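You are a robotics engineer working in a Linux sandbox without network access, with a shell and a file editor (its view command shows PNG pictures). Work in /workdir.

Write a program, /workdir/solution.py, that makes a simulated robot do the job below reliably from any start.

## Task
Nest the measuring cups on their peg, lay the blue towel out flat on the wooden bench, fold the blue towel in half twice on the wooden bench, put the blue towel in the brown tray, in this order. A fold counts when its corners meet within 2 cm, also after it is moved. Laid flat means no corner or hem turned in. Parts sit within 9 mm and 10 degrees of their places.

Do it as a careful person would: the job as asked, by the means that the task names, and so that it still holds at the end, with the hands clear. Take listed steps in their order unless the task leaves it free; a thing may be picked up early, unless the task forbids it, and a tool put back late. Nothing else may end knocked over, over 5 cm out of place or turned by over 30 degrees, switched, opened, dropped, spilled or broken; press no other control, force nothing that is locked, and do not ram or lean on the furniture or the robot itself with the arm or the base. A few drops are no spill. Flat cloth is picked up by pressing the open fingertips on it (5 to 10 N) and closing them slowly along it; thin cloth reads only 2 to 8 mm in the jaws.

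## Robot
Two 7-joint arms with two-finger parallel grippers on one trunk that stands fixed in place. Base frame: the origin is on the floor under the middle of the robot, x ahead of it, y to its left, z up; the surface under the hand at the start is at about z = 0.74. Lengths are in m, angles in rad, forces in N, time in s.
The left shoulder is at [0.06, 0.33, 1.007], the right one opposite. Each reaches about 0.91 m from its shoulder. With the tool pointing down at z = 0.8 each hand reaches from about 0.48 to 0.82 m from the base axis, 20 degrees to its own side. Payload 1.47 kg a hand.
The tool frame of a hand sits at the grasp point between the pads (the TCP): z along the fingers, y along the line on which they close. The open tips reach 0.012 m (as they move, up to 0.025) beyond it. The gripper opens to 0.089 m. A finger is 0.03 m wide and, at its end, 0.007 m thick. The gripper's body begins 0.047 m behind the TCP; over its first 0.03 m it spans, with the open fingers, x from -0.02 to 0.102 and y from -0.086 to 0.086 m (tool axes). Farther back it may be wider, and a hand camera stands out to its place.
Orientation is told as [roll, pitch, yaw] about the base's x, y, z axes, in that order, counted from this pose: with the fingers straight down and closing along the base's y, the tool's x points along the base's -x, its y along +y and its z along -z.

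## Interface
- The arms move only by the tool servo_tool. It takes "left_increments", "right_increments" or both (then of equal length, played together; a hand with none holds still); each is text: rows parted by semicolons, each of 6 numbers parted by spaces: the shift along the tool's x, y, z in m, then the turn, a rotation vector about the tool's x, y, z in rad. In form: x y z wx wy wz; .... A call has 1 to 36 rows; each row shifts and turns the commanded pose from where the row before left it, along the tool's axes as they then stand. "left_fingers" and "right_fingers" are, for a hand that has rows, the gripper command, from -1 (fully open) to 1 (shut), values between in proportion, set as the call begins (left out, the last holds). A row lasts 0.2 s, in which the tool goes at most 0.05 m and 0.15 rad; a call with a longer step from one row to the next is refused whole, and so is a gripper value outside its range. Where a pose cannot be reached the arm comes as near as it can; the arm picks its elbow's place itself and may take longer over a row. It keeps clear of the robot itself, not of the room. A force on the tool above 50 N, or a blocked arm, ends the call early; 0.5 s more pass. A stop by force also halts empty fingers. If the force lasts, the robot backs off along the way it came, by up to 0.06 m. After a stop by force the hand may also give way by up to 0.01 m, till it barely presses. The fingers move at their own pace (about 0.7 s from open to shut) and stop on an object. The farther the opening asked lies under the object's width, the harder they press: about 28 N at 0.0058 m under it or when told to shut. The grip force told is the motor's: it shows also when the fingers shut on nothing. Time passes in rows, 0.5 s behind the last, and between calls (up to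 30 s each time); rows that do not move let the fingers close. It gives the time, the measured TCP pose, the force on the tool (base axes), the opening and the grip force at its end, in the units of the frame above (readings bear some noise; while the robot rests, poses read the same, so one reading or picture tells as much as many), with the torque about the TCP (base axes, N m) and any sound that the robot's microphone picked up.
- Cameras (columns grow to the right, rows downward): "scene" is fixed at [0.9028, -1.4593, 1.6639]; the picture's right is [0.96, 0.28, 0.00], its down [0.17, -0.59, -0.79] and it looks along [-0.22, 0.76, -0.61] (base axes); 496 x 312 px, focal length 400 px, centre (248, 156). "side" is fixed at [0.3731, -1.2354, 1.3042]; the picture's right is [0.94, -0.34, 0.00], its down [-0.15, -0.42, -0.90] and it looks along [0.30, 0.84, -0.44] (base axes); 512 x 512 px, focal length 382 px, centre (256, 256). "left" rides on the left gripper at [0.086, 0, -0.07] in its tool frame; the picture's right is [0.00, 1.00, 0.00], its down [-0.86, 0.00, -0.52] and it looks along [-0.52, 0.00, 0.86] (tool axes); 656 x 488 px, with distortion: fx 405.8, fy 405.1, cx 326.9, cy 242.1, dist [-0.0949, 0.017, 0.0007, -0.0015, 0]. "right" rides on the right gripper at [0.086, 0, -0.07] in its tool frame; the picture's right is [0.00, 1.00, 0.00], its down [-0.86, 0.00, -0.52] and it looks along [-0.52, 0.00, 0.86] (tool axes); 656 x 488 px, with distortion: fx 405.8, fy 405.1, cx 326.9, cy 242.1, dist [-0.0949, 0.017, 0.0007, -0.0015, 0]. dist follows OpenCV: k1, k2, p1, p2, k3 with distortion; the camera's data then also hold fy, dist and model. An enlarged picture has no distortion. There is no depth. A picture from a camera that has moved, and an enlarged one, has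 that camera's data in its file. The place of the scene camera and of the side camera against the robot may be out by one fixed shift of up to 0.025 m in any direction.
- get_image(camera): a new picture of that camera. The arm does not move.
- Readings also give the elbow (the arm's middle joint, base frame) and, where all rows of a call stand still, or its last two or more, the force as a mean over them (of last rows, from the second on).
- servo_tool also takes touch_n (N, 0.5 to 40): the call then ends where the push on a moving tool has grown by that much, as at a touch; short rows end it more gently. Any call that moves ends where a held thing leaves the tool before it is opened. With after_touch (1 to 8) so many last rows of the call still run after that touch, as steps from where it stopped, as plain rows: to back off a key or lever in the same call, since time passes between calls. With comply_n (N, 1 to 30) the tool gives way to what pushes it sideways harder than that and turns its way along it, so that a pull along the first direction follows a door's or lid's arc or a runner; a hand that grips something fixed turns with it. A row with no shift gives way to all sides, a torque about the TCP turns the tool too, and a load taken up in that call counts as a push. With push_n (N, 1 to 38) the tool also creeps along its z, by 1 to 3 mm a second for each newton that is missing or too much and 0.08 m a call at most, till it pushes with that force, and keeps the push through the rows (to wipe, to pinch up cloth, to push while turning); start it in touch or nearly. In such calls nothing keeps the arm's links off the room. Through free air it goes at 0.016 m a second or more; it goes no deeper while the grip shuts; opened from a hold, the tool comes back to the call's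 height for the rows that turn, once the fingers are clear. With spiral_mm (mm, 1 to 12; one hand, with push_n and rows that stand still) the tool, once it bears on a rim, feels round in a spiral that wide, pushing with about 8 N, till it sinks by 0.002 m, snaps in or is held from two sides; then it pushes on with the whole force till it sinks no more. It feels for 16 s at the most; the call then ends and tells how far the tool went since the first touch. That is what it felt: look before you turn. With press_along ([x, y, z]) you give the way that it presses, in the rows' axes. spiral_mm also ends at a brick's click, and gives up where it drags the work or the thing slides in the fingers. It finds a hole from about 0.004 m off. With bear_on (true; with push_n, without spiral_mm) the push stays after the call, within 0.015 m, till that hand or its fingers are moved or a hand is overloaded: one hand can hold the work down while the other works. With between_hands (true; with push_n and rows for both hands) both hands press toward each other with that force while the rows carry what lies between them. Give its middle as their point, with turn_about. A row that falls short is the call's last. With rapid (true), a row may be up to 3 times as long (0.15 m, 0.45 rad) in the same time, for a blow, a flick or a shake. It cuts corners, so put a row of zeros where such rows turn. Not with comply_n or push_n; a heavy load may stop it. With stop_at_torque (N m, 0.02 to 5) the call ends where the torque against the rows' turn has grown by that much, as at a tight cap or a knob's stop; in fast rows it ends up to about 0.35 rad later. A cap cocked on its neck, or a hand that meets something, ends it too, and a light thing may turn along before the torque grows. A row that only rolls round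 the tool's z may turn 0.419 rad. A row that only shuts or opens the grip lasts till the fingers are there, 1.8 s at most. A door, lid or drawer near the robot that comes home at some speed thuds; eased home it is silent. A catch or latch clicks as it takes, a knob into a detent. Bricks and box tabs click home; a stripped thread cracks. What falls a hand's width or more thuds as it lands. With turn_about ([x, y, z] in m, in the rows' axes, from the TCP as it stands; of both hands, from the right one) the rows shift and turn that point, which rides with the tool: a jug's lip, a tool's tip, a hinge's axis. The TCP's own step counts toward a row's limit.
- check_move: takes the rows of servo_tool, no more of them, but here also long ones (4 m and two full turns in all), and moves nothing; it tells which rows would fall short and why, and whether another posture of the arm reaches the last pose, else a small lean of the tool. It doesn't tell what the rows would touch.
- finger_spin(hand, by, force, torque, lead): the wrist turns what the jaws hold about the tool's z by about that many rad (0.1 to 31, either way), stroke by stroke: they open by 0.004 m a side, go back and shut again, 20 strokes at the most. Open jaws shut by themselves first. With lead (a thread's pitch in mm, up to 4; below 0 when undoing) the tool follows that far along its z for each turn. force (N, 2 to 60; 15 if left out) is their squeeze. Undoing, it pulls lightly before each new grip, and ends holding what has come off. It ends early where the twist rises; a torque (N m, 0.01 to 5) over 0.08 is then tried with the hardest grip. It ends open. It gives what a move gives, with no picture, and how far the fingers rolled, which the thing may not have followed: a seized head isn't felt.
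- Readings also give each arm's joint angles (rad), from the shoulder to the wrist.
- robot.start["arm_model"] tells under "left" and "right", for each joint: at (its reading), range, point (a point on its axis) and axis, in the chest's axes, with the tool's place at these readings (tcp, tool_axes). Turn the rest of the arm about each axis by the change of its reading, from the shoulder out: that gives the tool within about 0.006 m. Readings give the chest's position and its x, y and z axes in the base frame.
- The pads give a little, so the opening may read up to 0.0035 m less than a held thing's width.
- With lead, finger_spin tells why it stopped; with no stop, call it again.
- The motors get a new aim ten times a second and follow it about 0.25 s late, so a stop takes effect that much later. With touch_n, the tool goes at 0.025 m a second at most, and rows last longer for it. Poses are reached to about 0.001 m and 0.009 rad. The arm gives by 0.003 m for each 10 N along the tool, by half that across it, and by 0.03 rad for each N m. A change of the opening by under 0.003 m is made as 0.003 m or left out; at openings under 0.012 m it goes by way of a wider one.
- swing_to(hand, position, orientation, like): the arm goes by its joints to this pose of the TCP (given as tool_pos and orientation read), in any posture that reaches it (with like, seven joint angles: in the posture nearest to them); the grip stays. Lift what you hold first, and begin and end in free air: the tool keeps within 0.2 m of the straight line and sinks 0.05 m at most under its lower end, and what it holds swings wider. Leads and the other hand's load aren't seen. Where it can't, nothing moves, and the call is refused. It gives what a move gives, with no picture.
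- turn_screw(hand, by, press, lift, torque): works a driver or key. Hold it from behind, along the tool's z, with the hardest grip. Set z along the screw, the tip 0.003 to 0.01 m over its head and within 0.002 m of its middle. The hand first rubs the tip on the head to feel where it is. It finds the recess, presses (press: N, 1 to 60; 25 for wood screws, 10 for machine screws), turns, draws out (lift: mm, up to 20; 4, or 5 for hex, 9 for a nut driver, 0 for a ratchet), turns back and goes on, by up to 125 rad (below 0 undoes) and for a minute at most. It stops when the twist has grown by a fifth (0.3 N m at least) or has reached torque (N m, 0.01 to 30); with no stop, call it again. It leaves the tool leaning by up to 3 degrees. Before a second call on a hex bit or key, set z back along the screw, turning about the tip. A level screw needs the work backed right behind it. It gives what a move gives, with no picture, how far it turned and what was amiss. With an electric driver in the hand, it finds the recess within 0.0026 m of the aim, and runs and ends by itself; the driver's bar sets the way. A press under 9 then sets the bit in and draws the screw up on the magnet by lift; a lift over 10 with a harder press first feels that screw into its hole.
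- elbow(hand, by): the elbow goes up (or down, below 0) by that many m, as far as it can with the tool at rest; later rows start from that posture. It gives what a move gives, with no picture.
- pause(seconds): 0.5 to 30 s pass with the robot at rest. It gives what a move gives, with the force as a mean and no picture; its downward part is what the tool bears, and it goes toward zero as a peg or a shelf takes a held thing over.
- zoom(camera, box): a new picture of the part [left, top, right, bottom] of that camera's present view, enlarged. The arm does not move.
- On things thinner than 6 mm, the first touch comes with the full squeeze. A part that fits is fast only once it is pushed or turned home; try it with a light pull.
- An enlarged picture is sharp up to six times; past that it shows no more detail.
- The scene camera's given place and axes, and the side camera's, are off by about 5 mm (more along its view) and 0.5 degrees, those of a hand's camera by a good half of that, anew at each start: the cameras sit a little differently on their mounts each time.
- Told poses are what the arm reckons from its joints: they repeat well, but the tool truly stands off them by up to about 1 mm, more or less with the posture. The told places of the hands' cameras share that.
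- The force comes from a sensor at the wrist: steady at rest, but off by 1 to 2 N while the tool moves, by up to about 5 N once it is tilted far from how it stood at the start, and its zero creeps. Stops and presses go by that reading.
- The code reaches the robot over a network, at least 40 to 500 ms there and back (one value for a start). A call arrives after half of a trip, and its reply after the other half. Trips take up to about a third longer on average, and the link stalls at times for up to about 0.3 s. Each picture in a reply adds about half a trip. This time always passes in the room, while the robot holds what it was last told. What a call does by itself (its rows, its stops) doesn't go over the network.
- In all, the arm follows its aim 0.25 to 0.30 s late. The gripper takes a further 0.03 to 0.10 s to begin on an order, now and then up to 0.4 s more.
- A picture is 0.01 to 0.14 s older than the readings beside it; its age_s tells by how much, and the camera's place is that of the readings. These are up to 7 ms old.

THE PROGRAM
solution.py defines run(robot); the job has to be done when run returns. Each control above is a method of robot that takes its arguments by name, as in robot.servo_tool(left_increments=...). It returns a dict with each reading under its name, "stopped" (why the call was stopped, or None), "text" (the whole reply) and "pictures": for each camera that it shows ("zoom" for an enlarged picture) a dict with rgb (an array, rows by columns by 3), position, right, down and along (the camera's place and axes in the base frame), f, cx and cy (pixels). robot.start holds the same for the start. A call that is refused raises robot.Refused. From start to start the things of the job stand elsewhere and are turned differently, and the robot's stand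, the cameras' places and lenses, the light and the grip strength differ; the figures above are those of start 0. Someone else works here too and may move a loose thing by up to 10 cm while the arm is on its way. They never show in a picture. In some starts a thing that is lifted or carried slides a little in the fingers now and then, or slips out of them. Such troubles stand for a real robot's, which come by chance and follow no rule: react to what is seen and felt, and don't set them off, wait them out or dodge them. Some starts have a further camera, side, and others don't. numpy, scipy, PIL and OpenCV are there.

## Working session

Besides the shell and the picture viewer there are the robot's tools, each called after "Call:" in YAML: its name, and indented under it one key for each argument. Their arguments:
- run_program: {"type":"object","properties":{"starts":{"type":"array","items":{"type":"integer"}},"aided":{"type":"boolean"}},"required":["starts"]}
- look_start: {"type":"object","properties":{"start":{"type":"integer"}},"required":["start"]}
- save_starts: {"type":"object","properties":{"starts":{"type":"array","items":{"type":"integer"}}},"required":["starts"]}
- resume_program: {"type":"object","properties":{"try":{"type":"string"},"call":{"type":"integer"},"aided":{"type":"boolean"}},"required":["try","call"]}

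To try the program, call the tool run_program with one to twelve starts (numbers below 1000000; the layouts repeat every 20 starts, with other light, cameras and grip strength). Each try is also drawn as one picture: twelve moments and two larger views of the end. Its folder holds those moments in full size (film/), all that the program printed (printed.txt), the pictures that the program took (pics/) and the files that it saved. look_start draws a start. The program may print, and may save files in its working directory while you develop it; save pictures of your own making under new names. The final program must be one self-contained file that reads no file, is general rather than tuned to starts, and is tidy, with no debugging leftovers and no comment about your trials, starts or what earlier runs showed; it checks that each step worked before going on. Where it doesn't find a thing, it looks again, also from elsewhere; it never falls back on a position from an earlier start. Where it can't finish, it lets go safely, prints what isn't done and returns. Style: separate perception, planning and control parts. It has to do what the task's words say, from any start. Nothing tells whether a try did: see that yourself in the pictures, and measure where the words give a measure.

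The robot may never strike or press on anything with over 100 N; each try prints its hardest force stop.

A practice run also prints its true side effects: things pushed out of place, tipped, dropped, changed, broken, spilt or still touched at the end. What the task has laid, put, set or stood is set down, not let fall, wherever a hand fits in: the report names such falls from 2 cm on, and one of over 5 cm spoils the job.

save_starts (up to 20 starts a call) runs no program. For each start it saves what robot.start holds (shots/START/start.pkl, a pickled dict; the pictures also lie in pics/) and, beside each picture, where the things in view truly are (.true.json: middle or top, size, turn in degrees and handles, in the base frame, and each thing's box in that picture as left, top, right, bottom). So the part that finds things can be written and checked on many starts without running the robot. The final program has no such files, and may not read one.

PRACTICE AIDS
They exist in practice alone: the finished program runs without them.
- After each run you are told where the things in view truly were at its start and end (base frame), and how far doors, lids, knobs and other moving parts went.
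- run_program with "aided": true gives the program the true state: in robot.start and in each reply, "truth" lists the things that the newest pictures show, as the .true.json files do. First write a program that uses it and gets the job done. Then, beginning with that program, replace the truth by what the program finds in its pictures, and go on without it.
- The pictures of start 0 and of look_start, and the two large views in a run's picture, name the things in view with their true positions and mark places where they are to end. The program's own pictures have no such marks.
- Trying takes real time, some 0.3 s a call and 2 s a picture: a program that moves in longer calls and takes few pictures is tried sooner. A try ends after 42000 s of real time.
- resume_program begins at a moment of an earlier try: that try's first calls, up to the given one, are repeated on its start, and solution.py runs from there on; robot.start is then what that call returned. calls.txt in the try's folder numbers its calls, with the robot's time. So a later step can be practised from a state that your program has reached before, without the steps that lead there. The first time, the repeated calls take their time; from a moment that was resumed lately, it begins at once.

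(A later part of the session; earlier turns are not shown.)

```bash
cd /workdir; cat src/60_cupjob.py dev/towel_dbg.py dev/towelviz.py dev/dbg.py; cat dev/run_t2.py; cat dev/fake.py
```

```text
# ----------------------------------------------------------------------------
# Control: the cups
# ----------------------------------------------------------------------------
class CupJob:
    """Finds the cups and sets them one by one into the biggest, their holes over its peg."""

    HAND = "left"
    SEARCH = [(0.7, 0.25), (0.5, 0.1), (0.42, 0.3), (0.55, 0.45)]

    def __init__(self, arms, eyes, views):
        self.arms, self.eyes, self.model = arms, eyes, arms.model[self.HAND]
        found = [cup for cup in (find_cup(name, views) for name in CUP_RADIUS) if cup]
        if found:
            refine_mount(eyes.mounts[self.HAND], views, found)
        self.cups = {name: find_cup(name, views) for name in CUP_RADIUS}
        self.board = find_board(views)
        self.nested = {}  # the poses of the cups in the nest, in the frame of the biggest
        self.hold, self.held_parts = None, []

    def run(self):
        """True once all the cups are nested."""
        done = all(any(self.nest(name) for _ in range(6)) for name in INNER_CUPS)
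        self.rise()
        return done

    def nest(self, name):
        if not ((self.cups[PEG_CUP] or self.locate(PEG_CUP)) and self.locate(name)):
            return False
        cup = self.cups[name]
        if np.linalg.norm((cup.pose.place - self.cups[PEG_CUP].pose.place)[:2]) < 0.02 and self.check(name):
            return True
        if cup.tilt > LYING:
            self.stand_up(name)
            return False
        hold = self.choose(name, handle_holds(name), self.seat(name))
        if hold is None:
            self.move_clear(name, rim_holds(name))
        if hold is None or not self.pick(name, hold):
            return False
        if self.insert(name):
            return self.check(name)
        self.set_down(name)
        return False

    def seat(self, name):
        return seat_of(name, self.cups[PEG_CUP], [Pose(), *self.nested.values()][-1])

    def others(self, name):
        return [cup for cup in self.cups.values() if cup and cup.name != name]

    # Looking

    def rise(self):
        low = CARRY_Z + 0.04 - self.arms.place(self.HAND)[2]
        if low > 0.002:
            self.arms.shift({self.HAND: low * UP}, speed=0.12)

    def look_from(self, pose):
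        self.rise()
        if self.hold:
            self.arms.travel({self.HAND: pose})
        else:
            self.arms.reach({self.HAND: pose}, {self.HAND: FULL_OPENING})
        view = self.eyes.look(self.HAND)
        view.hide([view.tool.apply(part) for part in self.held_parts if self.hold])
        return view

    def close_up(self, cup):
        middle, along = cup.pose.apply([0.025, 0, 0]), heading(cup.pose.axes[:, 0])
        around = min((wrap(along + half - self.model.azimuth(middle)) for half in (0, np.pi)), key=abs)
        return self.look_from(plan_view(self.model, middle, 0.25, around))

    def note(self, cup):
        """Keeps a cup's pose. The nest goes with the biggest cup, whose sightings are averaged while they agree."""
        old, self.cups[cup.name] = self.cups[cup.name], cup
        if cup.name == PEG_CUP:
            if old and old.pose.distance_to(cup.pose) < 0.002 and old.pose.angle_to(cup.pose) < 0.025:
                cup.pose = old.pose.toward(cup.pose, 0.5)
            self.cups.update({name: Cup(name, cup.pose * local) for name, local in self.nested.items()})

    def refit(self, name, view):
        """Fits a cup where it was last seen; False if the view does not show it there."""
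        if name == PEG_CUP:
            cup = fit_peg_cup(self.cups[name].pose, view, [self.cups[inner] for inner in self.nested])
        else:
            cup = fit_cup(name, self.cups[name].pose, [view])
        log('  refit', name, report(self.arms.robot, cup))
        if cup.share > SEEN:
            self.note(cup)
        return cup.share > SEEN

    def search(self, name):
        """Looks for a cup from higher up, first where it was last seen and then all about; the nest by its top cup."""
        top, local = [(name, Pose()), *(self.nested.items() if name == PEG_CUP else [])][-1]
        views = []
        for place in [cup.pose.place for cup in [self.cups[name]] if cup] + self.SEARCH:
            views.append(self.look_from(plan_view(self.model, at_height(place, BENCH_Z), 0.45, lean=0.37)))
            cup = find_cup(top, views[-2:])
            log('  search', top, cup and report(self.arms.robot, cup))
            if cup:
                self.note(Cup(name, cup.pose * local.inverse(), cup.share))
                return True
        return False

    def locate(self, name):
        """Sees a cup from close by; False if it is nowhere to be found."""
        for _ in range(3):
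            if self.cups[name] and self.refit(name, self.close_up(self.cups[name])):
                return True
            if not self.search(name):
                break
        return False

    def see_held(self, name):
        """Finds how the cup now lies in the fingers; gives the view with that cup hidden, or None if it is lost."""
        if not self.holds():
            return None
        view = self.eyes.look(self.HAND)
        tool = view.tool
        cup = fit_cup(name, tool * self.hold.tool.inverse(), [view], (40, 25, 15, 8, 4), NEAR)
        log('  held', name, 'change', (cup.pose.inverse() * tool).offset_from(self.hold.tool) * 1000, report(self.arms.robot, cup))
        if cup.share > SEEN:
            self.hold = Hold(cup.pose.inverse() * tool, self.hold.width)
        self.held_parts = [self.hold.tool.inverse().apply(part) for part in cup_parts(name)]
        view.hide(cup.parts())
        self.cups[name] = Cup(name, Pose(at_height(cup.pose.place, BENCH_Z + CUP_HEIGHT + 0.006), cup.pose.axes))
        return view

    def check(self, name):
        """Looks whether a cup sits in its place in the nest."""
        view = self.close_up(self.cups[PEG_CUP])
        cup = fit_cup(name, self.seat(name), [view], (5, 3), NEAR, nested=True)
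        peg_cup = fit_peg_cup(self.cups[PEG_CUP].pose, view, [cup] + [self.cups[inner] for inner in self.nested])
        log('  check', report(self.arms.robot, peg_cup), '\n       ', report(self.arms.robot, cup), '\n        local', (peg_cup.pose.inverse() * cup.pose).offset_from(Pose()) * 1000, is_seated(cup, peg_cup), peg_shows(view, peg_cup))
        if peg_cup.share < SEEN:
            self.locate(PEG_CUP)
        if peg_cup.share < SEEN or not (is_seated(cup, peg_cup) and peg_shows(view, peg_cup)):
            return False
        self.nested[name] = peg_cup.pose.inverse() * cup.pose
        self.note(peg_cup)
        return True

    # Handling

    def holds(self):
        if self.hold and abs(self.arms.opening(self.HAND) - self.hold.width) > min(0.005, 0.8 * self.hold.width):
            self.let_go()
        return self.hold is not None

    def let_go(self, by=0.012):
        self.arms.grip({self.HAND: self.hold.width + by})
        self.hold = None

    def stand_up(self, name):
        """Takes a cup that lies on its side across its body and sets it down upright."""
        middle = self.cups[name].pose.apply([0.02, 0, -CUP_HEIGHT / 2])
        views = [self.look_from(plan_view(self.model, middle, 0.28, around)) for around in (-1.6, 0.0, 1.6)]
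        self.cups[name] = fit_cup(name, self.cups[name].pose, views, (16, 12, 8, 5, 3))
        log('  lying', report(self.arms.robot, self.cups[name]))
        self.move_clear(name, body_holds(name))

    def move_clear(self, name, holds):
        """Takes a cup by the best of these holds and stands it where its handle is free."""
        hold = self.choose(name, holds)
        if hold and self.pick(name, hold):
            self.set_down(name)

    def choose(self, name, holds, goal=None):
        hold = plan_hold(self.model, self.cups[name], holds, self.others(name), self.board, goal)
        log('  hold', hold and (hold.tool.place, hold.tool.axes[:, 0], hold.tool.axes[:, 2], self.model.posture(self.cups[name].pose * hold.tool)))
        return hold

    def pick(self, name, hold):
        """Takes a cup and lifts it; True if it is in the hand."""
        before = self.cups[name].pose * hold.tool * APPROACH
        if not self.arms.reach({self.HAND: Pose(at_height(before.place, max(before.place[2], CARRY_Z + 0.03)), before.axes)}, {self.HAND: hold.opening}):
            return False
        self.arms.move(self.HAND, before)
        cup = self.cups[name]
        if cup.tilt < LYING:
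            cup = fit_cup(name, cup.pose, [self.eyes.look(self.HAND)], (16, 10, 6, 3), NEAR)
        log('  pregrasp', name, report(self.arms.robot, cup))
        if cup.share < SEEN or cup.pose.distance_to(self.cups[name].pose) > 0.008:
            return False
        tool = cup.pose * hold.tool
        self.arms.follow({self.HAND: [tool * Pose([0, 0, -0.03]), tool]}, speed=0.05, touch_n=4)
        if self.arms.pose(self.HAND).distance_to(tool) > 0.005:
            self.arms.move(self.HAND, before)
            return False
        self.arms.grip({self.HAND: hold.width - 0.008})
        self.hold = hold
        if self.holds():
            self.arms.follow({self.HAND: plan_lift(cup, hold, self.others(name), self.board)}, speed=0.08)
        return self.holds()

    def insert(self, name):
        """Carries the cup in the hand to the nest and lets it go just over its seat."""
        def tool_at(height):
            return self.seat(name) * Pose(height * UP) * self.hold.tool

        clear = CUP_HEIGHT + 0.004
        for _ in range(4):
            view = self.see_held(name)
            if view is None:
                return False
            aim = plan_aim(self.model, view, tool_at(clear), self.cups[PEG_CUP])
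            self.arms.travel({self.HAND: aim}, speed=0.2)
            view = self.see_held(name)
            if view is None:
                return False
            if not self.refit(PEG_CUP, view):
                self.search(PEG_CUP)
                continue
            self.arms.follow({self.HAND: [tool_at(clear + 0.025), tool_at(clear)]}, speed=0.12)
            if self.see_held(name) is None:
                return False
            down = tool_at(release_height(self.hold))
            if self.arms.follow({self.HAND: [tool_at(clear), tool_at(0.025)]}, speed=0.03, touch_n=2.5):
                self.arms.move(self.HAND, down, speed=0.03, touch_n=2.5)
            if self.holds() and self.arms.pose(self.HAND).distance_to(down) > 0.005:
                self.arms.shift({self.HAND: 0.06 * UP}, speed=0.08)
                continue
            if self.hold:
                self.let_go()
            self.cups[name] = Cup(name, self.seat(name))
            return True
        return False

    def set_down(self, name):
        """Stands the cup in the hand, if there is one, on a free part of the board."""
        if self.see_held(name) is None:
            return
        pose = self.board and plan_set_down(self.model, name, self.hold, self.others(name), self.board)
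        tool = pose * self.hold.tool if pose else self.arms.pose(self.HAND).moved(-0.1 * UP)
        self.arms.shift({self.HAND: 0.04 * UP})
        self.arms.travel({self.HAND: tool.moved(0.11 * UP)}, speed=0.2)
        self.arms.follow({self.HAND: [tool.moved(0.02 * UP), tool.moved(-0.002 * UP)]}, touch_n=2)
        if self.holds():
            self.cups[name] = Cup(name, self.arms.pose(self.HAND) * self.hold.tool.inverse())
            self.let_go(SLACK_OPENING)
            self.arms.move(self.HAND, self.arms.pose(self.HAND) * Pose([0, 0, -0.06]), speed=0.08)
def truth_of(job, corner):
    t = job.arms.robot.thing('towel')
    if not t: return ''
    K = np.array(t['own_corners']); k = np.linalg.norm(K[:, :2] - corner.place, axis=1).argmin()
    return '%s true#%d err %s z%.3f' % (corner.hem, k, np.round((corner.place - K[k, :2]) * 1000), K[k, 2])
NLOOK = [0]
def record(job, towel):
    r = job.arms.robot; t = r.thing('towel'); NLOOK[0] += 1
    log('LOOK', NLOOK[0], 'call', r.n, 't=%.0f' % r.t, 'held', {h: p.corner.hem for h, p in job.held.items()}, 'area %.3f' % (towel.area if towel.found else 0), 'open', t and t.get('lies_open'),
        [('%.2f' % c.score, truth_of(job, c)) for c in towel.best if c.score > 0.7], t and t['own_corners'])
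    y = job.scene.lane if not towel.found or towel.middle[1] > job.scene.right else towel.middle[1]
    im = draw_map(towel, towel.best, (0.2, y - 0.3), (0.84, y + 0.3), views=towel.views, extra=t['own_corners'] if t else ())
    cv2.imwrite('map_%02d.png' % NLOOK[0], im)
def setup(robot, cups=False):
    r = Spy(robot); arms = Arms(r); eyes = Eyes(arms)
    views = survey(arms, eyes)
    job = CupJob(arms, eyes, views['left'])
    tray = find_rectangle(views['right'], 'brown', BENCH_Z + 0.02, TRAY_SIZE)
    edge = find_bench_edge(views['left'] + views['right'])
    if cups:
        arms.travel({'right': rest_pose('right')}); log('CUPS', job.run())
    scene = Scene(edge, tray, job.board, [c for c in job.cups.values() if c and (cups or job.board.gap(c.pose.place) < 0)])
    log('SCENE edge %.3f lane %.3f %.3f' % (edge, scene.right, scene.left))
    return r, arms, eyes, ClothHands(arms, eyes, scene)

def fold_errors(r, tag):
    t = r.towel(); K = np.array(t['own_corners']) if t else None
    if t: log('ERR', tag, 'pairs', np.round((K[0] - K[1]) * 1000), np.round((K[3] - K[2]) * 1000), 'max4 %.0f' % (1000 * max(np.linalg.norm(a - b) for a in K for b in K)), 'top', t['top_z'])
import glob, json
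def load_pic(f):
    d = json.load(open(f[:-4] + '.json')); d['rgb'] = cv2.imread(f)[:, :, ::-1].copy(); return d
def resume_setup(robot, run):
    """Rebuilds what the survey of an earlier try found."""
    first = pickle.load(open('/workdir/shots/%d/start.pkl' % start_no(), 'rb'))
    r = Spy(robot); now = dict(robot.start); r.start = first
    arms = Arms(r); eyes = Eyes(arms); views = {}
    for hand in HANDS:
        pics = [load_pic(f) for f in sorted(glob.glob('/workdir/runs/%s_start%d/pics/*_%s.png' % (run, start_no(), hand)))[1:5]]
        tools = [told_pose(p) * eyes.tool_in_camera[hand] for p in pics]
        views[hand] = eyes.calibrate(hand, [(p, t, [t.apply(part) for part in finger_parts(FULL_OPENING)]) for p, t in zip(pics, tools)])[1:]
    job = CupJob(arms, eyes, views['left'])
    scene = Scene(find_bench_edge(views['left'] + views['right']), find_rectangle(views['right'], 'brown', BENCH_Z + 0.02, TRAY_SIZE), job.board, [job.cups['teal']])
    arms.state = now; arms.aim = {hand: arms.pose(hand) for hand in HANDS}
    return r, arms, eyes, ClothHands(arms, eyes, scene)
def true_corners(r):
    r.get_image(camera='scene'); return np.array(r.thing('towel')['own_corners'])
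def run_no():
    import re
    return int(re.search(r'(\d+)_', os.path.basename(os.getcwd())).group(1))
def draw_map(m, low=(0.2,-0.5), high=(0.86,0.22), sc=1.0, extra=(), corners=True):
    g=Grid(0.002/sc,low,high)
    v=m.views[0]; px=v.project(np.dstack([g.xy,np.full(g.xy.shape[:2],CLOTH_Z)])); im=sample(v.rgb,px)[...,::-1].astype(np.uint8).copy(); im[~v.shows(px)]//=3
    P=lambda p:tuple(np.round(g.cells(p)).astype(int))
    if m.found:
        for p in m.outline[::3]: cv2.circle(im,P(p),0,(0,200,0))
        for c in m.corners if corners else []:
            cv2.line(im,P(c.place),P(c.at(0.05,0)),(0,255,0)); cv2.line(im,P(c.place),P(c.at(0,0.025)),(0,255,0))
            cv2.putText(im,'%s%.0f/%.0f'%(c.hem[0],c.score*100,c.gap*1000),P(c.at(-0.015,-0.02)),0,0.4,(0,0,0),1,cv2.LINE_AA)
    for p in extra: cv2.circle(im,P(p),3,(255,0,255),1)
    return im

# ---- development only ----
import time, os, pickle, builtins
np.set_printoptions(precision=3, suppress=True, linewidth=250)
_log = open('log.txt', 'a')
def log(*a): builtins.print(*a, file=_log, flush=True)
def start_no():
    import re
    m = re.search(r'start(\d+)', os.getcwd()); return int(m.group(1)) if m else 0
class Spy:
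    def __init__(s, robot):
        s._r = robot; s.start = robot.start; s.Refused = robot.Refused; s.n = 0; s.truth = robot.start.get('truth'); s.t = 0
    def __getattr__(s, name):
        f = getattr(s._r, name)
        def call(**kw):
            t = time.time(); s.n += 1
            try: r = f(**kw)
            except s.Refused as e:
                log('#%d %s REFUSED %s' % (s.n, name, str(e)[:200])); raise
            if r.get('truth'): s.truth = r['truth']
            if 'time' in r:
                s.t = r['time']
                hs = [h for h in HANDS if h + '_increments' in kw or kw.get('hand') == h] or HANDS
                opts = {k: v for k, v in kw.items() if 'incr' not in k and k not in ('position', 'orientation', 'like', 'hand')}
                rows = [kw[k].count(';') + 1 for k in kw if 'incr' in k]
                log('#%d t=%.1f w=%.0f %s%s %s' % (s.n, r['time'], time.time() - t, name[:5], rows[:1], ' '.join('%s=%s' % (k[:8], round(v, 2) if isinstance(v, float) else v) for k, v in opts.items())),
                    ' | '.join('%s %s %s F%s op%.4f/%.0f q%s' % (h[0], np.array(r[h + '_tool_pos']), np.round(r[h + '_orientation'], 2), np.array(r[h + '_contact_force']), r[h + '_opening'], r[h + '_gripper_force'], np.round(r[h + '_joint angles'], 1)) for h in hs),
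                    (r['stopped'] or '')[:110], r.get('sound', ''))
            else: log('#%d %s %s' % (s.n, name, kw.get('camera', '')))
            return r
        return call
    def thing(s, key):
        for t in s.truth or []:
            if key in t['name']: return t
    def towel(s, cam='scene'):
        s.get_image(camera=cam); t = s.thing('towel')
        if t: log('   TOWEL open', t.get('lies_open'), 'top', t.get('top_z'), t.get('own_corners'), {k: v for k, v in t.items() if k not in ('name', 'centre', 'corners', 'top_z', 'own_corners', 'lies_open', 'box')})
        return t
def report(r, cup):
    t = r.thing(cup.name + ' measuring') if r.truth else None
    out = 'share %.2f at %s tilt %.1f yaw %.1f' % (cup.share, cup.pose.place * 1000, np.degrees(cup.tilt), np.degrees(heading(cup.pose.axes[:, 0])))
    if t:
        mid = cup.pose.apply([(HANDLE_END - CUP_RADIUS[cup.name]) / 2, 0, (-CUP_HEIGHT + PEG_HEIGHT * (cup.name == 'teal')) / 2])
        out += ' | err %s yaw %.1f truetilt %s' % (np.round((mid - t['centre']) * 1000, 1), np.degrees(wrap(heading(cup.pose.axes[:, 0]) - np.radians(t['yaw'] - 90))), t.get('tilt'))
    return out
def run(robot):
    r, arms, eyes, hands = setup(robot, cups=CUPS)
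    v = start_no() % 4
    spreading, folding, towel, t0 = Spreading(hands), Folding(hands), None, r.t
    while r.t < t0 + 330 and not towel:
        towel = spreading.step()
    log('RESULT flat', bool(towel), 't=%.0f' % (r.t - t0))
    depth, short, height, opening = [(0.04, 0.04, 0.02, 0.07), (0.03, 0.03, 0.02, 0.07), (0.04, 0.04, 0.008, 0.07), (0.025, 0.025, 0.012, 0.06)][v]
    if towel and folding.first(towel, depth, short, height, opening):
        towel = hands.look(); fold_errors(r, 'fold1')
        if folding.second(towel, max(depth, 0.03), max(short, 0.03), height + 0.003, opening, 0.3):
            towel = hands.look(); fold_errors(r, 'fold2')
            if folding.put_away(towel, 0.04):
                hands.look(hands.scene.tray.middle, 0.45); fold_errors(r, 'tray')
    hands.let_go()
CUPS = True
"""A kinematic stand-in for the robot, to catch plain coding errors before a try."""
import pickle, sys, os
os.makedirs('/workdir/tmp/fake_start1', exist_ok=True); os.chdir('/workdir/tmp/fake_start1'); open('log.txt','w').close()
exec(open('/workdir/solution.py').read()); exec(open('/workdir/dev/offline.py').read())
class Fake:
    class Refused(Exception): pass
    def __init__(s, run):
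        s.start = pickle.load(open('/workdir/shots/1/start.pkl','rb')); s.st = dict(s.start); s.st.pop('pictures')
        s.M = {h: Kinematics(s.start, h) for h in HANDS}
        s.pics = {h: [load_pic(f) for f in sorted(glob.glob(f'/workdir/runs/{run}/pics/*_{h}.png'))][1:5] for h in HANDS}
        s.top = {h: [load_pic('/workdir/runs/'+f) for f in sys.argv[2:]] for h in HANDS}; s.n = 0
    def pose(s,h): return Pose(s.st[h+'_tool_pos'], Rotation.from_euler('xyz', s.st[h+'_orientation']).as_matrix() @ FINGERS_DOWN)
    def put(s,h,p):
        s.st[h+'_tool_pos']=list(p.place); s.st[h+'_orientation']=list(Rotation.from_matrix(p.axes@FINGERS_DOWN).as_euler('xyz'))
        j=s.M[h].posture(p)
        if j is None: print('OUT OF REACH',h,p.place,p.axes[:,2])
        else: s.st[h+'_joint angles']=list(j)
    def servo_tool(s, **kw):
        for h in HANDS:
            if h+'_increments' in kw:
                p=s.pose(h); rows=[np.array(r.split(),float) for r in kw[h+'_increments'].split(';')]
                for r in rows:
                    assert np.linalg.norm(r[:3])<=0.05*(3 if kw.get('rapid') else 1) and np.linalg.norm(r[3:])<=0.15*(3 if kw.get('rapid') else 1); p=p*Pose(r[:3],turn(r[3:]))
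                s.put(h,p)
                if h+'_fingers' in kw: s.st[h+'_opening']=max(0.003,(1-kw[h+'_fingers'])/2*FULL_OPENING)
        s.st['time']+=0.5+0.2*len(rows); return dict(s.st,stopped=None,text='')
    def pause(s,seconds): return dict(s.st,stopped=None,text='')
    def swing_to(s,hand,position,orientation,like): s.put(hand,Pose(position,Rotation.from_euler('xyz',orientation).as_matrix()@FINGERS_DOWN)); return s.pause(0)
    def get_image(s,camera):
        if camera not in HANDS: return {'pictures':{}}
        if s.pics[camera]: return {'pictures':{camera:s.pics[camera].pop(0)}}
        if s.st[camera+'_tool_pos'][2]>1.05: s.n+=1
        return {'pictures':{camera:s.top[camera][(s.n-1)//1%len(s.top[camera])]}}
if sys.argv[1]!="x": run(Fake(sys.argv[1]))
```

```bash
cd /workdir; cat dev/test_rect.py dev/offline.py tmp/t.py; cat mk.sh; ls runs | tr '\n' ' '; cat dev/queue.json | head -50
```

```text
exec(open('/workdir/dev/cupdata.py').read()); exec(open('/workdir/src/35_bench.py').read())
for s in STARTS:
    V,T,m=run_views(s); t=time.time(); b=find_rectangle(V[:3],'grey',0.752,BOARD_SIZE)
    print(s,b and ((b.middle-T['cup']['centre'][:2]).round(3),round(np.degrees(b.angle)-T['cup']['yaw']-90,1)),round(time.time()-t,2))
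import sys; sys.path.insert(0,"/workdir")
from tools_sheet import sheet
import json, glob, pickle
np.set_printoptions(precision=3, suppress=True, linewidth=200)
def load_pic(f):
    d=json.load(open(f[:-4]+'.json')); d['rgb']=cv2.imread(f)[:,:,::-1].copy(); return d
def ortho(v,x0=0.2,x1=0.9,y0=-0.5,y1=0.25,res=0.001,z=0.741):
    X,Y=np.meshgrid(np.arange(x0,x1,res),np.arange(y0,y1,res),indexing='ij')
    uv=v.project(np.stack([X,Y,np.full_like(X,z)],-1)).astype(np.float32)
    return cv2.remap(v.rgb,uv[...,0],uv[...,1],cv2.INTER_CUBIC)
import os,sys,re,time
os.chdir('/workdir/tmp')
for f in sorted(glob.glob('/workdir/src/[0-5]*')) if (glob:=__import__('glob')) else 0: exec(open(f).read())
exec(open('/workdir/dev/offline.py').read()); exec(open('/workdir/dev/towelviz.py').read())
ims=[];lab=[]
for s in (1,2,6,7,5):
    d='/workdir/runs/016_start%d'%s; first=pickle.load(open('/workdir/shots/%d/start.pkl'%s,'rb'))
    class R: start=first
    arms=Arms(R); eyes=Eyes(arms); views={}
    for hand in HANDS:
        pics=[load_pic(f) for f in sorted(glob.glob(d+'/pics/*_%s.png'%hand))[1:5]]
        tools=[told_pose(p)*eyes.tool_in_camera[hand] for p in pics]
        views[hand]=eyes.calibrate(hand,[(p,t,[t.apply(part) for part in finger_parts(FULL_OPENING)]) for p,t in zip(pics,tools)])[1:]
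    scene=Scene(find_bench_edge(views['left']+views['right']),find_tray(views['right']),find_board(views['left']),[])
    L=open(d+'/log.txt').read().split('\n'); shots=[l.split()[-1] for l in L if 'get_image' in l]; files=sorted(glob.glob(d+'/pics/*.png')); files=[f for f in files if not os.path.basename(f).startswith('000')]; k=0
    for l in L:
        if 'get_image' in l: k+=1
        if l.startswith('LOOK'):
            f=files[k-1]; hand=f.split('_')[-1][:-4]; p=load_pic(f); t=told_pose(p)*eyes.tool_in_camera[hand]
            t0=time.time(); m=TowelMap([eyes.view(hand,(p,t,[t.apply(part) for part in finger_parts(FULL_OPENING)]))],scene); K=np.array(eval(l[l.rindex('[['):]))
            if not m.found: continue
            c=m.corners; print(s,l.split()[1],'%.1fs'%(time.time()-t0),[(x.hem[0],round(x.score,2),round(x.gap*1000),int(np.linalg.norm(K[:,:2]-x.place,axis=1).argmin()),round(np.linalg.norm(K[:,:2]-x.place,axis=1).min()*1000)) for x in c], (Quad(m).sides,Quad(m).gaps*1000,round(m.area/.1512,3)) if m.area>.13 else '')
            ims.append(draw_map(m,(0.2,scene.lane-.3),(0.84,scene.lane+.3),extra=K)); lab.append('%d/%s'%(s,l.split()[1]))
sheet(ims[:48],8,'/workdir/tmp/a.png',0.66,lab)
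#!/bin/bash
cd /workdir; cat "$@" > solution.py; python3 -m py_compile solution.py && date
002_start0 003_start0 003_start1 003_start2 003_start3 003_start4 003_start5 004_start0 004_start1 004_start3 005_start0 005_start1 005_start2 005_start5 005_start6 005_start8 006_start0 006_start12 006_start2 006_start5 006_start6 006_start7 007_start1 008_start0 008_start9 009_start1 009_start10 009_start11 009_start14 009_start15 009_start16 009_start18 009_start19 009_start3 009_start4 009_start6 009_start9 010_start0 010_start1 010_start10 011_start0 011_start10 011_start2 011_start3 011_start5 011_start9 012_start0 013_start10 013_start11 013_start12 013_start4 013_start6 013_start7 013_start8 013_start9 014_start10 014_start13 014_start14 014_start15 014_start17 014_start19 014_start4 014_start7 015_start1 015_start10 015_start11 015_start14 015_start15 015_start16 015_start18 015_start19 015_start3 015_start4 015_start6 015_start9 016_start0 016_start1 016_start11 016_start2 016_start4 016_start5 016_start6 016_start7 017_start4 018_start4 019_start5 020_start6 021_start5 022_start5 023_start5 024_start5 025_start5 026_start5 027_start5 028_start5 029_start5 {"default": {"do": [1, 2, 3], "inset": 0.02, "op1": 0.05, "push1": 7, "lean1": 0.35, "op2": 0.048, "push2": 7, "lean2": 0.35, "bias2": 0, "steps": 1, "back": 0.09, "pull": 0.005, "low": 0.014, "speed": 0.1, "open": 0.04, "edge": [0, 1], "op3": 0.045, "in3": -0.015, "push3": 5, "ang": 0.4, "spread": 0, "tilt": 0.22, "via": [0.03, 0.016, 0], "follow": 1}, "22": {"trials": [{"op": 0.075, "push": 20, "via": [0.055, 0.035]}, {"op": 0.075, "push": 5, "via": [0.055, 0.035]}, {"op": 0.075, "push": 10}], "drags": [[5, -0.025], [15, -0.025]]}, "23": {"trials": [{"op": 0.075, "push": 6, "via": [0.06, 0.045, 0.03, 0.015], "hang": 1}]},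 "24": {"trials": [{"op": 0.038, "push": 7, "via": [0.028, 0.018], "seed": 1}, {"op": 0.06, "push": 7, "via": [0.04, 0.02, 0], "hang": 1}]}, "25": {"trials": [{"op": 0.052, "push": 7, "via": [0.04, 0.028, 0.015, 0], "hang": 1}]}, "26": {"do": [2, 3]}, "27": {"do": [3], "op3": 0.045, "in3": -0.015, "push3": 5, "spread": 0}, "28": {"do": [3]}}
```

```bash
cd /workdir; cat src/30_cups.py src/42_plan_cups.py
```

```text
# ----------------------------------------------------------------------------
# Perception: cups. A cup's own frame lies in the middle of its mouth, x along the handle, z up.
# ----------------------------------------------------------------------------
CUP_RADIUS = {"teal": 0.0519, "yellow": 0.0449, "pink": 0.0381, "orange": 0.0314, "white": 0.0257}
PEG_CUP, *INNER_CUPS = CUP_RADIUS
CUP_HEIGHT = 0.040
HANDLE_END, HANDLE_HALF, HANDLE_TOP, HANDLE_UNDER = 0.1035, 0.0099, -0.0004, -0.004
HOLE_X, HOLE_RADIUS = 0.092, 0.006
PEG_RADIUS, PEG_HEIGHT = 0.004, 0.024
BOARD_THICK = 0.012
SEEN = 0.55  # the share of its outline from which a cup counts as seen
# How far a fit may stray from its first guess: along x, y, z (m) and about them (rad).
FREE = np.array([0.03, 0.03, 0.03, 0.3, 0.3, 0.3])
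UPRIGHT = np.array([0.03, 0.03, 0.03, 0.002, 0.002, 0.3])
NEAR = np.array([0.01, 0.01, 0.004, 0.03, 0.05, 0.1])


@lru_cache(maxsize=None)
def cup_parts(name, nested=False):
    """The convex parts of a cup, each as its corner points: body, handle and, on the biggest, the peg.

    Of a nested cup only what shows is given: the body and peg of the biggest, the rim and handle of the others.
    """
    wall = [(0.0005, 0.0), (0.0, -0.0005), (0.001, -0.036), (0.0022, -0.0388), (0.005, -CUP_HEIGHT)]
    if nested and name != PEG_CUP:
        wall = wall[:2] + [(0.0002, -0.008)]
    body = np.concatenate([circle(CUP_RADIUS[name] - inset, z) for inset, z in wall])
    handle = box((CUP_RADIUS[name] - 0.002, HANDLE_END), (-HANDLE_HALF, HANDLE_HALF), (HANDLE_TOP, HANDLE_UNDER))
    if name != PEG_CUP:
        return [body, handle]
    peg = [(PEG_RADIUS, 0.008 * nested), (PEG_RADIUS, PEG_HEIGHT - 0.0043), (0.0012, PEG_HEIGHT)]
    return [body] + [handle] * (not nested) + [np.concatenate([circle(radius, z, HOLE_X, 12) for radius, z in peg])]


def hull_of(camera, pose, part):
    """The corners of a convex part that make its outline in a camera, in order, and where the camera sees them."""
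    flat = camera.flatten(pose.apply(part)) * camera.focal[0]
    order = cv2.convexHull(flat.astype(np.float32), returnPoints=False)[:, 0]
    return part[np.r_[order, order[0]]], flat[np.r_[order, order[0]]]


def depth_within(flat, ring):
    """How many pixels deep each point lies in a convex ring."""
    sides = np.diff(ring, axis=0)
    outward = np.c_[sides[:, 1], -sides[:, 0]] / np.maximum(np.linalg.norm(sides, axis=1, keepdims=True), 1e-9)
    return ((ring[:-1] * outward).sum(1) - flat @ outward.T).min(1)


def outline(camera, pose, parts, holes=(), spacing=4.0):
    """Points and tangents, in the thing's frame, along its outline as a camera sees it.

    The holes are the two mouths of one bore; what shows through both is not part of the thing.
    """
    hulls = [hull_of(camera, pose, part) for part in list(parts) + list(holes)]
    all_points, all_tangents = [], []
    for index, (corners, ring) in enumerate(hulls):
        way = np.r_[0, np.cumsum(np.linalg.norm(np.diff(ring, axis=0), axis=1))]
        stops = np.linspace(0, way[-1], int(np.clip(way[-1] / spacing, 12, 160)), endpoint=False)
        side = np.searchsorted(way, stops, side="right") - 1
        tangents = corners[side + 1] - corners[side]
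        points = corners[side] + tangents * ((stops - way[side]) / (way[side + 1] - way[side]))[:, None]
        flat = camera.flatten(pose.apply(points)) * camera.focal[0]
        is_hole = index >= len(parts)
        keep = np.ones(len(points), bool)
        for other, (_, other_ring) in enumerate(hulls):
            if other >= len(parts) and is_hole and other != index:
                keep &= depth_within(flat, other_ring) > 0
            elif other < len(parts) and other != index and not (is_hole and other == 1):
                keep &= depth_within(flat, other_ring) < -2
        tangents /= np.linalg.norm(tangents, axis=1, keepdims=True)
        all_points.append(points[keep])
        all_tangents.append(-tangents[keep] if is_hole else tangents[keep])
    return np.concatenate(all_points), np.concatenate(all_tangents)


def colour_edges(view, name, pixels, normals, reach):
    """Along each normal: the offset at which a colour ends, and from 0 to 1 how clearly it does."""
    values, offsets = profiles(view.likeness(name), pixels, normals, reach + 3, 1.0)
    sums = np.cumsum(values, axis=1)
    fall = (2 * sums[:, 3:-3] - sums[:, :-6] - sums[:, 6:]) / 3
    offsets = offsets[3:-3] + 0.5
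    offset, clarity = peaks(fall * (1 - 0.3 * (offsets / reach) ** 2), offsets)
    return offset, np.clip(clarity, 0, 1)


def sharp_edges(view, pixels, normals, reach):
    """Along each normal: the offset at which the picture changes fastest, and from 0 to 1 how clear that is."""
    values, offsets = profiles(view.rgb, pixels, normals, reach + 0.5, 0.5)
    change = np.linalg.norm(np.gradient(values, axis=1), axis=2)
    offset, steepest = peaks(change, offsets)
    return offset, np.clip(steepest / 4, 0, 1) * (np.abs(offset) < reach)


class Cup:
    """A cup found in pictures: its pose, and the share of its outline that the pictures bear out."""

    def __init__(self, name, pose, share=0.0):
        self.name, self.pose, self.share = name, pose, share

    @property
    def tilt(self):
        return float(np.arccos(np.clip(self.pose.axes[2, 2], -1, 1)))

    def parts(self):
        return [self.pose.apply(part) for part in cup_parts(self.name)]


def sight_cup(view, name, pose, reach, sharp, nested=False):
    with_hole = sharp and name != PEG_CUP and not nested
    holes = [circle(HOLE_RADIUS, z, HOLE_X, 24) for z in (HANDLE_TOP, HANDLE_UNDER)] * with_hole
    points, tangents = outline(view, pose, cup_parts(name, nested), holes)
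    pixels = view.project(pose.apply(points))
    shown = view.shows(pixels)
    points, tangents, pixels = points[shown], tangents[shown], pixels[shown]
    if not len(points):
        return Sighting(view, points, pixels, pixels, np.zeros(0))
    normals = normals_of(view, pose.apply(points), tangents @ pose.axes.T)
    offset, weights = colour_edges(view, name, pixels, normals, max(reach, 3))
    if sharp:
        offset, clarity = sharp_edges(view, pixels, normals, reach)
        weights = clarity * np.clip(0.2 * (not nested) + 2 * weights, 0, 1)
    return Sighting(view, points, pixels + offset[:, None] * normals, normals, weights)


def borne_out(name, pose, views, nested=False):
    """The share of a cup's outline at this pose that the views show where it should be."""
    sightings = [sight_cup(view, name, pose, 5, False, nested) for view in views]
    agree = np.concatenate([(sighting.weights > 0.3) & (np.abs(sighting.misses(pose)) < 2.5) for sighting in sightings])
    return agree.sum() / max(len(agree), 40)


def fit_cup(name, pose, views, reaches=(12, 8, 5, 3), slack=FREE, sharp=True, nested=False):
    """Fits a cup's pose to its outline in the views, first by its colour and then by the sharp edges."""
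    anchor = pose
    for reach, by_sharp in [(reach, False) for reach in reaches] + [(2, True), (1.5, True)] * sharp:
        sightings = [sight_cup(view, name, pose, reach, by_sharp, nested) for view in views]
        pose = adjust(pose, sightings, 0.4 if by_sharp else reach / 3, anchor, slack)
    return Cup(name, pose, borne_out(name, pose, views, nested))


def levelled(pose):
    return Pose(pose.place, turn([0, 0, heading(pose.axes[:, 0])]))


def fit_peg_cup(pose, view, inner):
    """Fits the biggest cup, which stands level with the inner cups in it, near where it was seen before."""
    view.hide([cup.pose.apply(cup_parts(cup.name, True)[0]) for cup in inner])
    return fit_cup(PEG_CUP, levelled(pose), [view], slack=UPRIGHT, nested=bool(inner))


def peg_shows(view, peg_cup):
    """Whether the peg's tip is in plain sight, with no handle lying on it."""
    tip = peg_cup.pose.apply(circle(0.0015, PEG_HEIGHT - 0.003, HOLE_X, 8))
    return sample(view.likeness(PEG_CUP), view.project(tip)[None]).mean() > 0.5


def refine_mount(mount, views, cups):
    """Corrects a camera's mount until the cups agree in all its views."""
    poses = [cup.pose for cup in cups]
    holds = [(levelled(cup.pose), UPRIGHT) if cup.tilt < 0.16 else (cup.pose, FREE) for cup in cups]
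    for reach, sharp in ((8, False), (4, False), (2, True), (1.5, True), (1.5, True)):
        poses = mount.refine([(pose, *hold, [sight_cup(view, cup.name, pose, reach, sharp) for view in views])
                              for cup, pose, hold in zip(cups, poses, holds)], 0.5 if sharp else reach / 3)
        for view in views:
            view.pose = view.told * mount.pose


def cup_spots(view, name):
    """Where on the bench a patch of a cup's colour is about as wide as its body."""
    mask = cv2.morphologyEx(((view.likeness(name) > 0.5) & (view.free > 0)).astype(np.uint8), cv2.MORPH_CLOSE,
                            np.ones((5, 5), np.uint8))
    depth = cv2.distanceTransform(cv2.copyMakeBorder(mask, 1, 1, 1, 1, cv2.BORDER_CONSTANT), cv2.DIST_L2, 5)[1:-1, 1:-1]
    count, labels, stats, _ = cv2.connectedComponentsWithStats((depth > 4).astype(np.uint8))
    spots = []
    for label in 1 + np.argsort(-stats[1:, cv2.CC_STAT_AREA])[:12]:
        patch = depth * (labels == label)
        spot = view.on_plane(np.argwhere(patch > 0.85 * patch.max()).mean(0)[::-1], BENCH_Z + 0.03)
        width = patch.max() * ((spot - view.pose.place) @ view.pose.axes[:, 2]) / view.focal[0]
        if 0.45 < width / CUP_RADIUS[name] < 1.4 and 0.15 < spot[0] < 1.0 and abs(spot[1]) < 0.8:
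            spots.append(spot)
    return spots


def cup_guesses(name, spot, views):
    """The likeliest poses of a cup about a spot, for each way in which it can rest, the best first."""
    lying = np.arcsin((CUP_RADIUS[name] - HANDLE_HALF) / HANDLE_END)
    rests = [np.eye(3), turn([0, 0.3, 0]), turn([np.pi, 0, 0]),
             turn([0, lying, 0]) @ turn([np.pi / 2, 0, 0]), turn([0, lying, 0]) @ turn([-np.pi / 2, 0, 0])]
    handle = np.linspace((CUP_RADIUS[name] + 0.012, 0, 0), (HANDLE_END - 0.003, 0, 0), 12)
    guesses = []
    for index, rest in enumerate(rests):
        poses = [Pose(spot, turn([0, 0, yaw]) @ rest) * Pose([0, 0, CUP_HEIGHT / 2]) for yaw in np.arange(0, 6.28, 0.07)]
        lines = np.array([pose.apply(handle) for pose in poses])
        beside = np.array([np.cross(pose.axes[:, 0], UP) for pose in poses])[:, None] * 0.022
        scores = np.zeros(len(poses))
        for view in views:
            for shift, weight in ((0, 1.0), (beside, -0.5), (-beside, -0.5)):
                pixels = view.project(lines + shift)
                scores += weight * (sample(view.likeness(name), pixels) * view.shows(pixels)).mean(1)
        scores = np.convolve(np.r_[scores[-1], scores, scores[0]], [0.3, 0.4, 0.3], "valid")
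        guesses.append((scores.max() * (1.0 if index < 2 else 0.8), poses[int(scores.argmax())]))
    return sorted(guesses, key=lambda guess: -guess[0])


def find_cup(name, views):
    """The cup of this colour as the views show it, or None."""
    spots = []
    for spot in (spot for view in views for spot in cup_spots(view, name)):
        near = [group for group in spots if np.linalg.norm(group[0] - spot) < 0.03]
        near[0].append(spot) if near else spots.append([spot])
    guesses = [guess for group in spots for guess in cup_guesses(name, np.mean(group, 0), views)]
    best, best_worth = None, 0.55
    for _, pose in sorted(guesses, key=lambda guess: -guess[0])[:8]:
        cup = fit_cup(name, pose, views, sharp=False)
        lowest = min(part[:, 2].min() for part in cup.parts())
        worth = cup.share - 0.1 * (cup.tilt > 2.0)
        if -0.016 < lowest - BENCH_Z < 0.05 and worth > best_worth:
            best, best_worth = cup, worth
        if best_worth > 0.9:
            break
    return best


# ----------------------------------------------------------------------------
# Planning: cups
# ----------------------------------------------------------------------------
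NEST_STEP = 0.005
CARRY_Z = BENCH_Z + BOARD_THICK + CUP_HEIGHT + PEG_HEIGHT + 0.01
SLACK_OPENING = 0.022
APPROACH = Pose([0, 0, -0.05])
LYING = 0.9  # the tilt from which a cup has to be stood up first


def box_gap(points, low, high):
    beyond = np.maximum(np.subtract(low, points), np.subtract(points, high))
    return np.linalg.norm(np.maximum(beyond, 0), axis=-1) + np.minimum(beyond.max(-1), 0)


def cup_gap(cup, points, handle=True):
    """How far each point lies from a cup, its body taken as solid."""
    local = cup.pose.inverse().apply(points)
    radial = np.c_[np.hypot(local[:, 0], local[:, 1]), local[:, 2]]
    gaps = box_gap(radial, (-1, -CUP_HEIGHT), (CUP_RADIUS[cup.name], 0))
    for part in cup_parts(cup.name)[1:] if handle else []:
        gaps = np.minimum(gaps, box_gap(local, part.min(0), part.max(0)))
    return gaps


def room_at(points, cups, board):
    """The least gap between these points and the bench, the board and the cups."""
    gaps = [points[:, 2] - BENCH_Z] + [cup_gap(cup, points) for cup in cups]
    if board is not None:
        gaps.append(np.maximum(board.gap(points), points[:, 2] - BENCH_Z - BOARD_THICK))
    return min(gap.min() for gap in gaps)


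def filled(parts):
    """Points all over and through these convex bodies."""
    shares = np.linspace(0, 1, 6)[:, None, None, None]
    return np.unique(np.concatenate([(shares * part[:, None] + (1 - shares) * part[None]).reshape(-1, 3)
                                     for part in parts]).round(4), axis=0)


@lru_cache(maxsize=None)
def hand_points(opening):
    return filled(hand_parts(opening))


class Hold:
    """A way to hold a cup: the tool's pose in the cup's frame, and the width between the pads."""

    def __init__(self, tool, width):
        self.tool, self.width = tool, width
        self.opening = min(width + SLACK_OPENING, FULL_OPENING)


def handle_holds(name):
    """Holds on the edges of a cup's handle, each with its drawback."""
    for along in np.linspace(CUP_RADIUS[name] + 0.021, 0.082, 4):
        for yaw in (0.0, np.pi):
            for pitch in (0.0, 0.2, -0.2, 0.4, -0.4):
                for depth in (0.009, 0.0065):
                    axes = tool_axes(yaw, (pitch, 0.0))
                    tips = np.array([along, 0.0, 0.008 * abs(pitch) - depth])
                    yield (Hold(Pose(tips - tip_reach(0.02) * axes[:, 2], axes), 2 * HANDLE_HALF),
                           1.5 * abs(pitch) + 200 * (0.009 - depth) + 4 * abs(along - 0.068) + 0.15 * (yaw > 0))


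def rim_holds(name):
    """Holds on a cup's wall, with one finger inside, each with its drawback."""
    radius = CUP_RADIUS[name]
    width = 0.002 + 0.012 ** 2 / (2 * radius)
    for around in np.radians(np.arange(60, 301, 20)):
        for half in (0.0, np.pi):
            axes = tool_axes(around + np.pi / 2 + half)
            tips = at_height((radius - width / 2) * direction(around), -0.016)
            yield Hold(Pose(tips - tip_reach(width) * axes[:, 2], axes), width), 0.0


def body_holds(name):
    """Holds across a cup's body that slant in past its mouth, each with its drawback."""
    width = 2 * CUP_RADIUS[name]
    for around in np.radians(np.arange(0, 360, 10)):
        for slant in (0.6, 0.8, 1.0, -0.6, -0.8, -1.0):
            for depth, past in ((0.016, 0.010), (0.022, 0.010), (0.022, 0.005), (0.027, 0.005)):
                axes = turn([0, 0, around]) @ tool_axes(0.0, (slant, 0.0))
                tips = np.array([0.0, 0.0, -depth]) + past * axes[:, 2]
                yield Hold(Pose(tips - tip_reach(width) * axes[:, 2], axes), width), abs(abs(slant) - 0.75) + 60 * (0.01 - past)


def plan_hold(model, cup, holds, others, board, goal=None):
    """The best of the holds that has room and is in reach, also with the cup at its goal; or None."""
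    rated = []
    for hold, drawback in holds:
        points = (cup.pose * hold.tool).apply(hand_points(hold.opening))
        room = room_at(points, others, board)
        if hold.width > HANDLE_HALF:
            room = min(room, cup_gap(cup, points, hold.width > 0.03).min() + 0.002)
        if room > 0.0005:
            rated.append((drawback + 150 * max(0.006 - room, 0), hold))
    best, least = None, np.inf
    for drawback, hold in sorted(rated, key=lambda entry: entry[0]):
        if drawback >= least:
            break
        tools = [pose * hold.tool for pose in (cup.pose, goal or cup.pose)]
        strain = max(model.strain(tool) for tool in tools + [tools[0] * APPROACH, tools[0].moved(0.09 * UP)])
        cost = drawback + 0.2 * strain + 5 * max(strain - 1.03, 0)
        if cost < least:
            best, least = hold, cost
    return best


def plan_lift(cup, hold, others, board):
    """The tool's way up to carrying height; where there is room it leads in over the board at once."""
    points = np.concatenate(cup.parts() + [(cup.pose * hold.tool).apply(hand_points(hold.opening))])
    rise, first = (CARRY_Z - points[:, 2].min()) * UP, 0.016 * UP
    inward = at_height(board.middle - cup.pose.place[:2], 0.0) if board else np.zeros(3)
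    ways = [(first + share * inward, rise + share * inward) for share in (0.4, 0.3, 0.2, 0.1)]
    for low, high in ways:
        if all(room_at(points + first + share * (low - first), others, None) > 0.008 for share in (0.3, 0.6, 1.0)):
            return [(cup.pose * hold.tool).moved(by) for by in (first, low, high)]
    return [(cup.pose * hold.tool).moved(rise)]


def plan_set_down(model, name, hold, others, board):
    """A pose in which a held cup can be stood on a free part of the board, or None."""
    points = np.concatenate(cup_parts(name) + [hold.tool.apply(hand_points(hold.opening))])
    spans = board.size / 2 - CUP_RADIUS[name] - 0.01
    spots = board.at(box(np.linspace(-spans[0], spans[0], 7), np.linspace(-spans[1], spans[1], 4), (0,))[:, :2])
    best, least = None, 1.2
    for spot in spots:
        outward = model.azimuth(spot) - heading(hold.tool.axes[:, 2])
        for yaw in outward + np.arange(0, 6, np.pi / 3):
            pose = Pose(at_height(spot, BENCH_Z + BOARD_THICK + CUP_HEIGHT), turn([0, 0, yaw]))
            cramped = 20 * max(0.04 - min([1.0] + [cup_gap(cup, pose.apply(points)).min() for cup in others]), 0)
            if cramped < min(0.7, least) and (cost := cramped + model.strain(pose * hold.tool)) < least:
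                best, least = pose, cost
    return best


def seat_of(name, peg_cup, under):
    """Where a cup belongs: its hole round the peg and its body in the cup under it, given in the biggest's frame."""
    peg = np.array([HOLE_X, 0.0, 0.0])
    twist = Pose(peg, turn([0, 0, 0.4 * heading(peg - under.place)])) * Pose(-peg)
    return peg_cup.pose * Pose(UP * NEST_STEP * (INNER_CUPS.index(name) + 1)) * twist


def is_seated(cup, peg_cup):
    """Whether a cup lies level in the nest, as deep as it belongs and with the peg through its hole."""
    local = peg_cup.pose.inverse() * cup.pose
    hole, depth = local.apply([HOLE_X, 0, 0]), NEST_STEP * (INNER_CUPS.index(cup.name) + 1)
    return (cup.share > SEEN and np.hypot(hole[0] - HOLE_X, hole[1]) < 0.0045 and np.hypot(*local.place[:2]) < 0.008
            and abs(local.place[2] - depth) < 0.005 and abs(hole[2] - depth) < 0.005)


def plan_aim(model, view, over, peg_cup):
    """A pose near the one over the nest from which the camera sees the nest past the cup in the hand.

    The view is any in which that cup is hidden.
    """
    body, peg = (peg_cup.pose.apply(part) for part in cup_parts(PEG_CUP, True))
    rated = []
    for offset in box(np.arange(-0.12, 0.13, 0.03), np.arange(-0.12, 0.13, 0.03), (0.04, 0.07)):
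        pose = over.moved(offset)
        seen = [view.shows(view.project((view.tool * pose.inverse()).apply(part))).mean() for part in (body, peg)]
        rated.append((seen[0] + seen[1] ** 4 - 1.5 * np.linalg.norm(offset), pose))
    limit = max(1.0, model.strain(over))
    return next((pose for _, pose in sorted(rated, key=lambda entry: -entry[0]) if model.strain(pose) <= limit), over)


def release_height(hold):
    """How far over its seat a cup is let go, so that the fingertips stay above the handle under it."""
    lowest = min(hold.tool.apply(part)[:, 2].min() for part in finger_parts(hold.width))
    return max(-lowest - NEST_STEP, 0.0) + 0.0005
```

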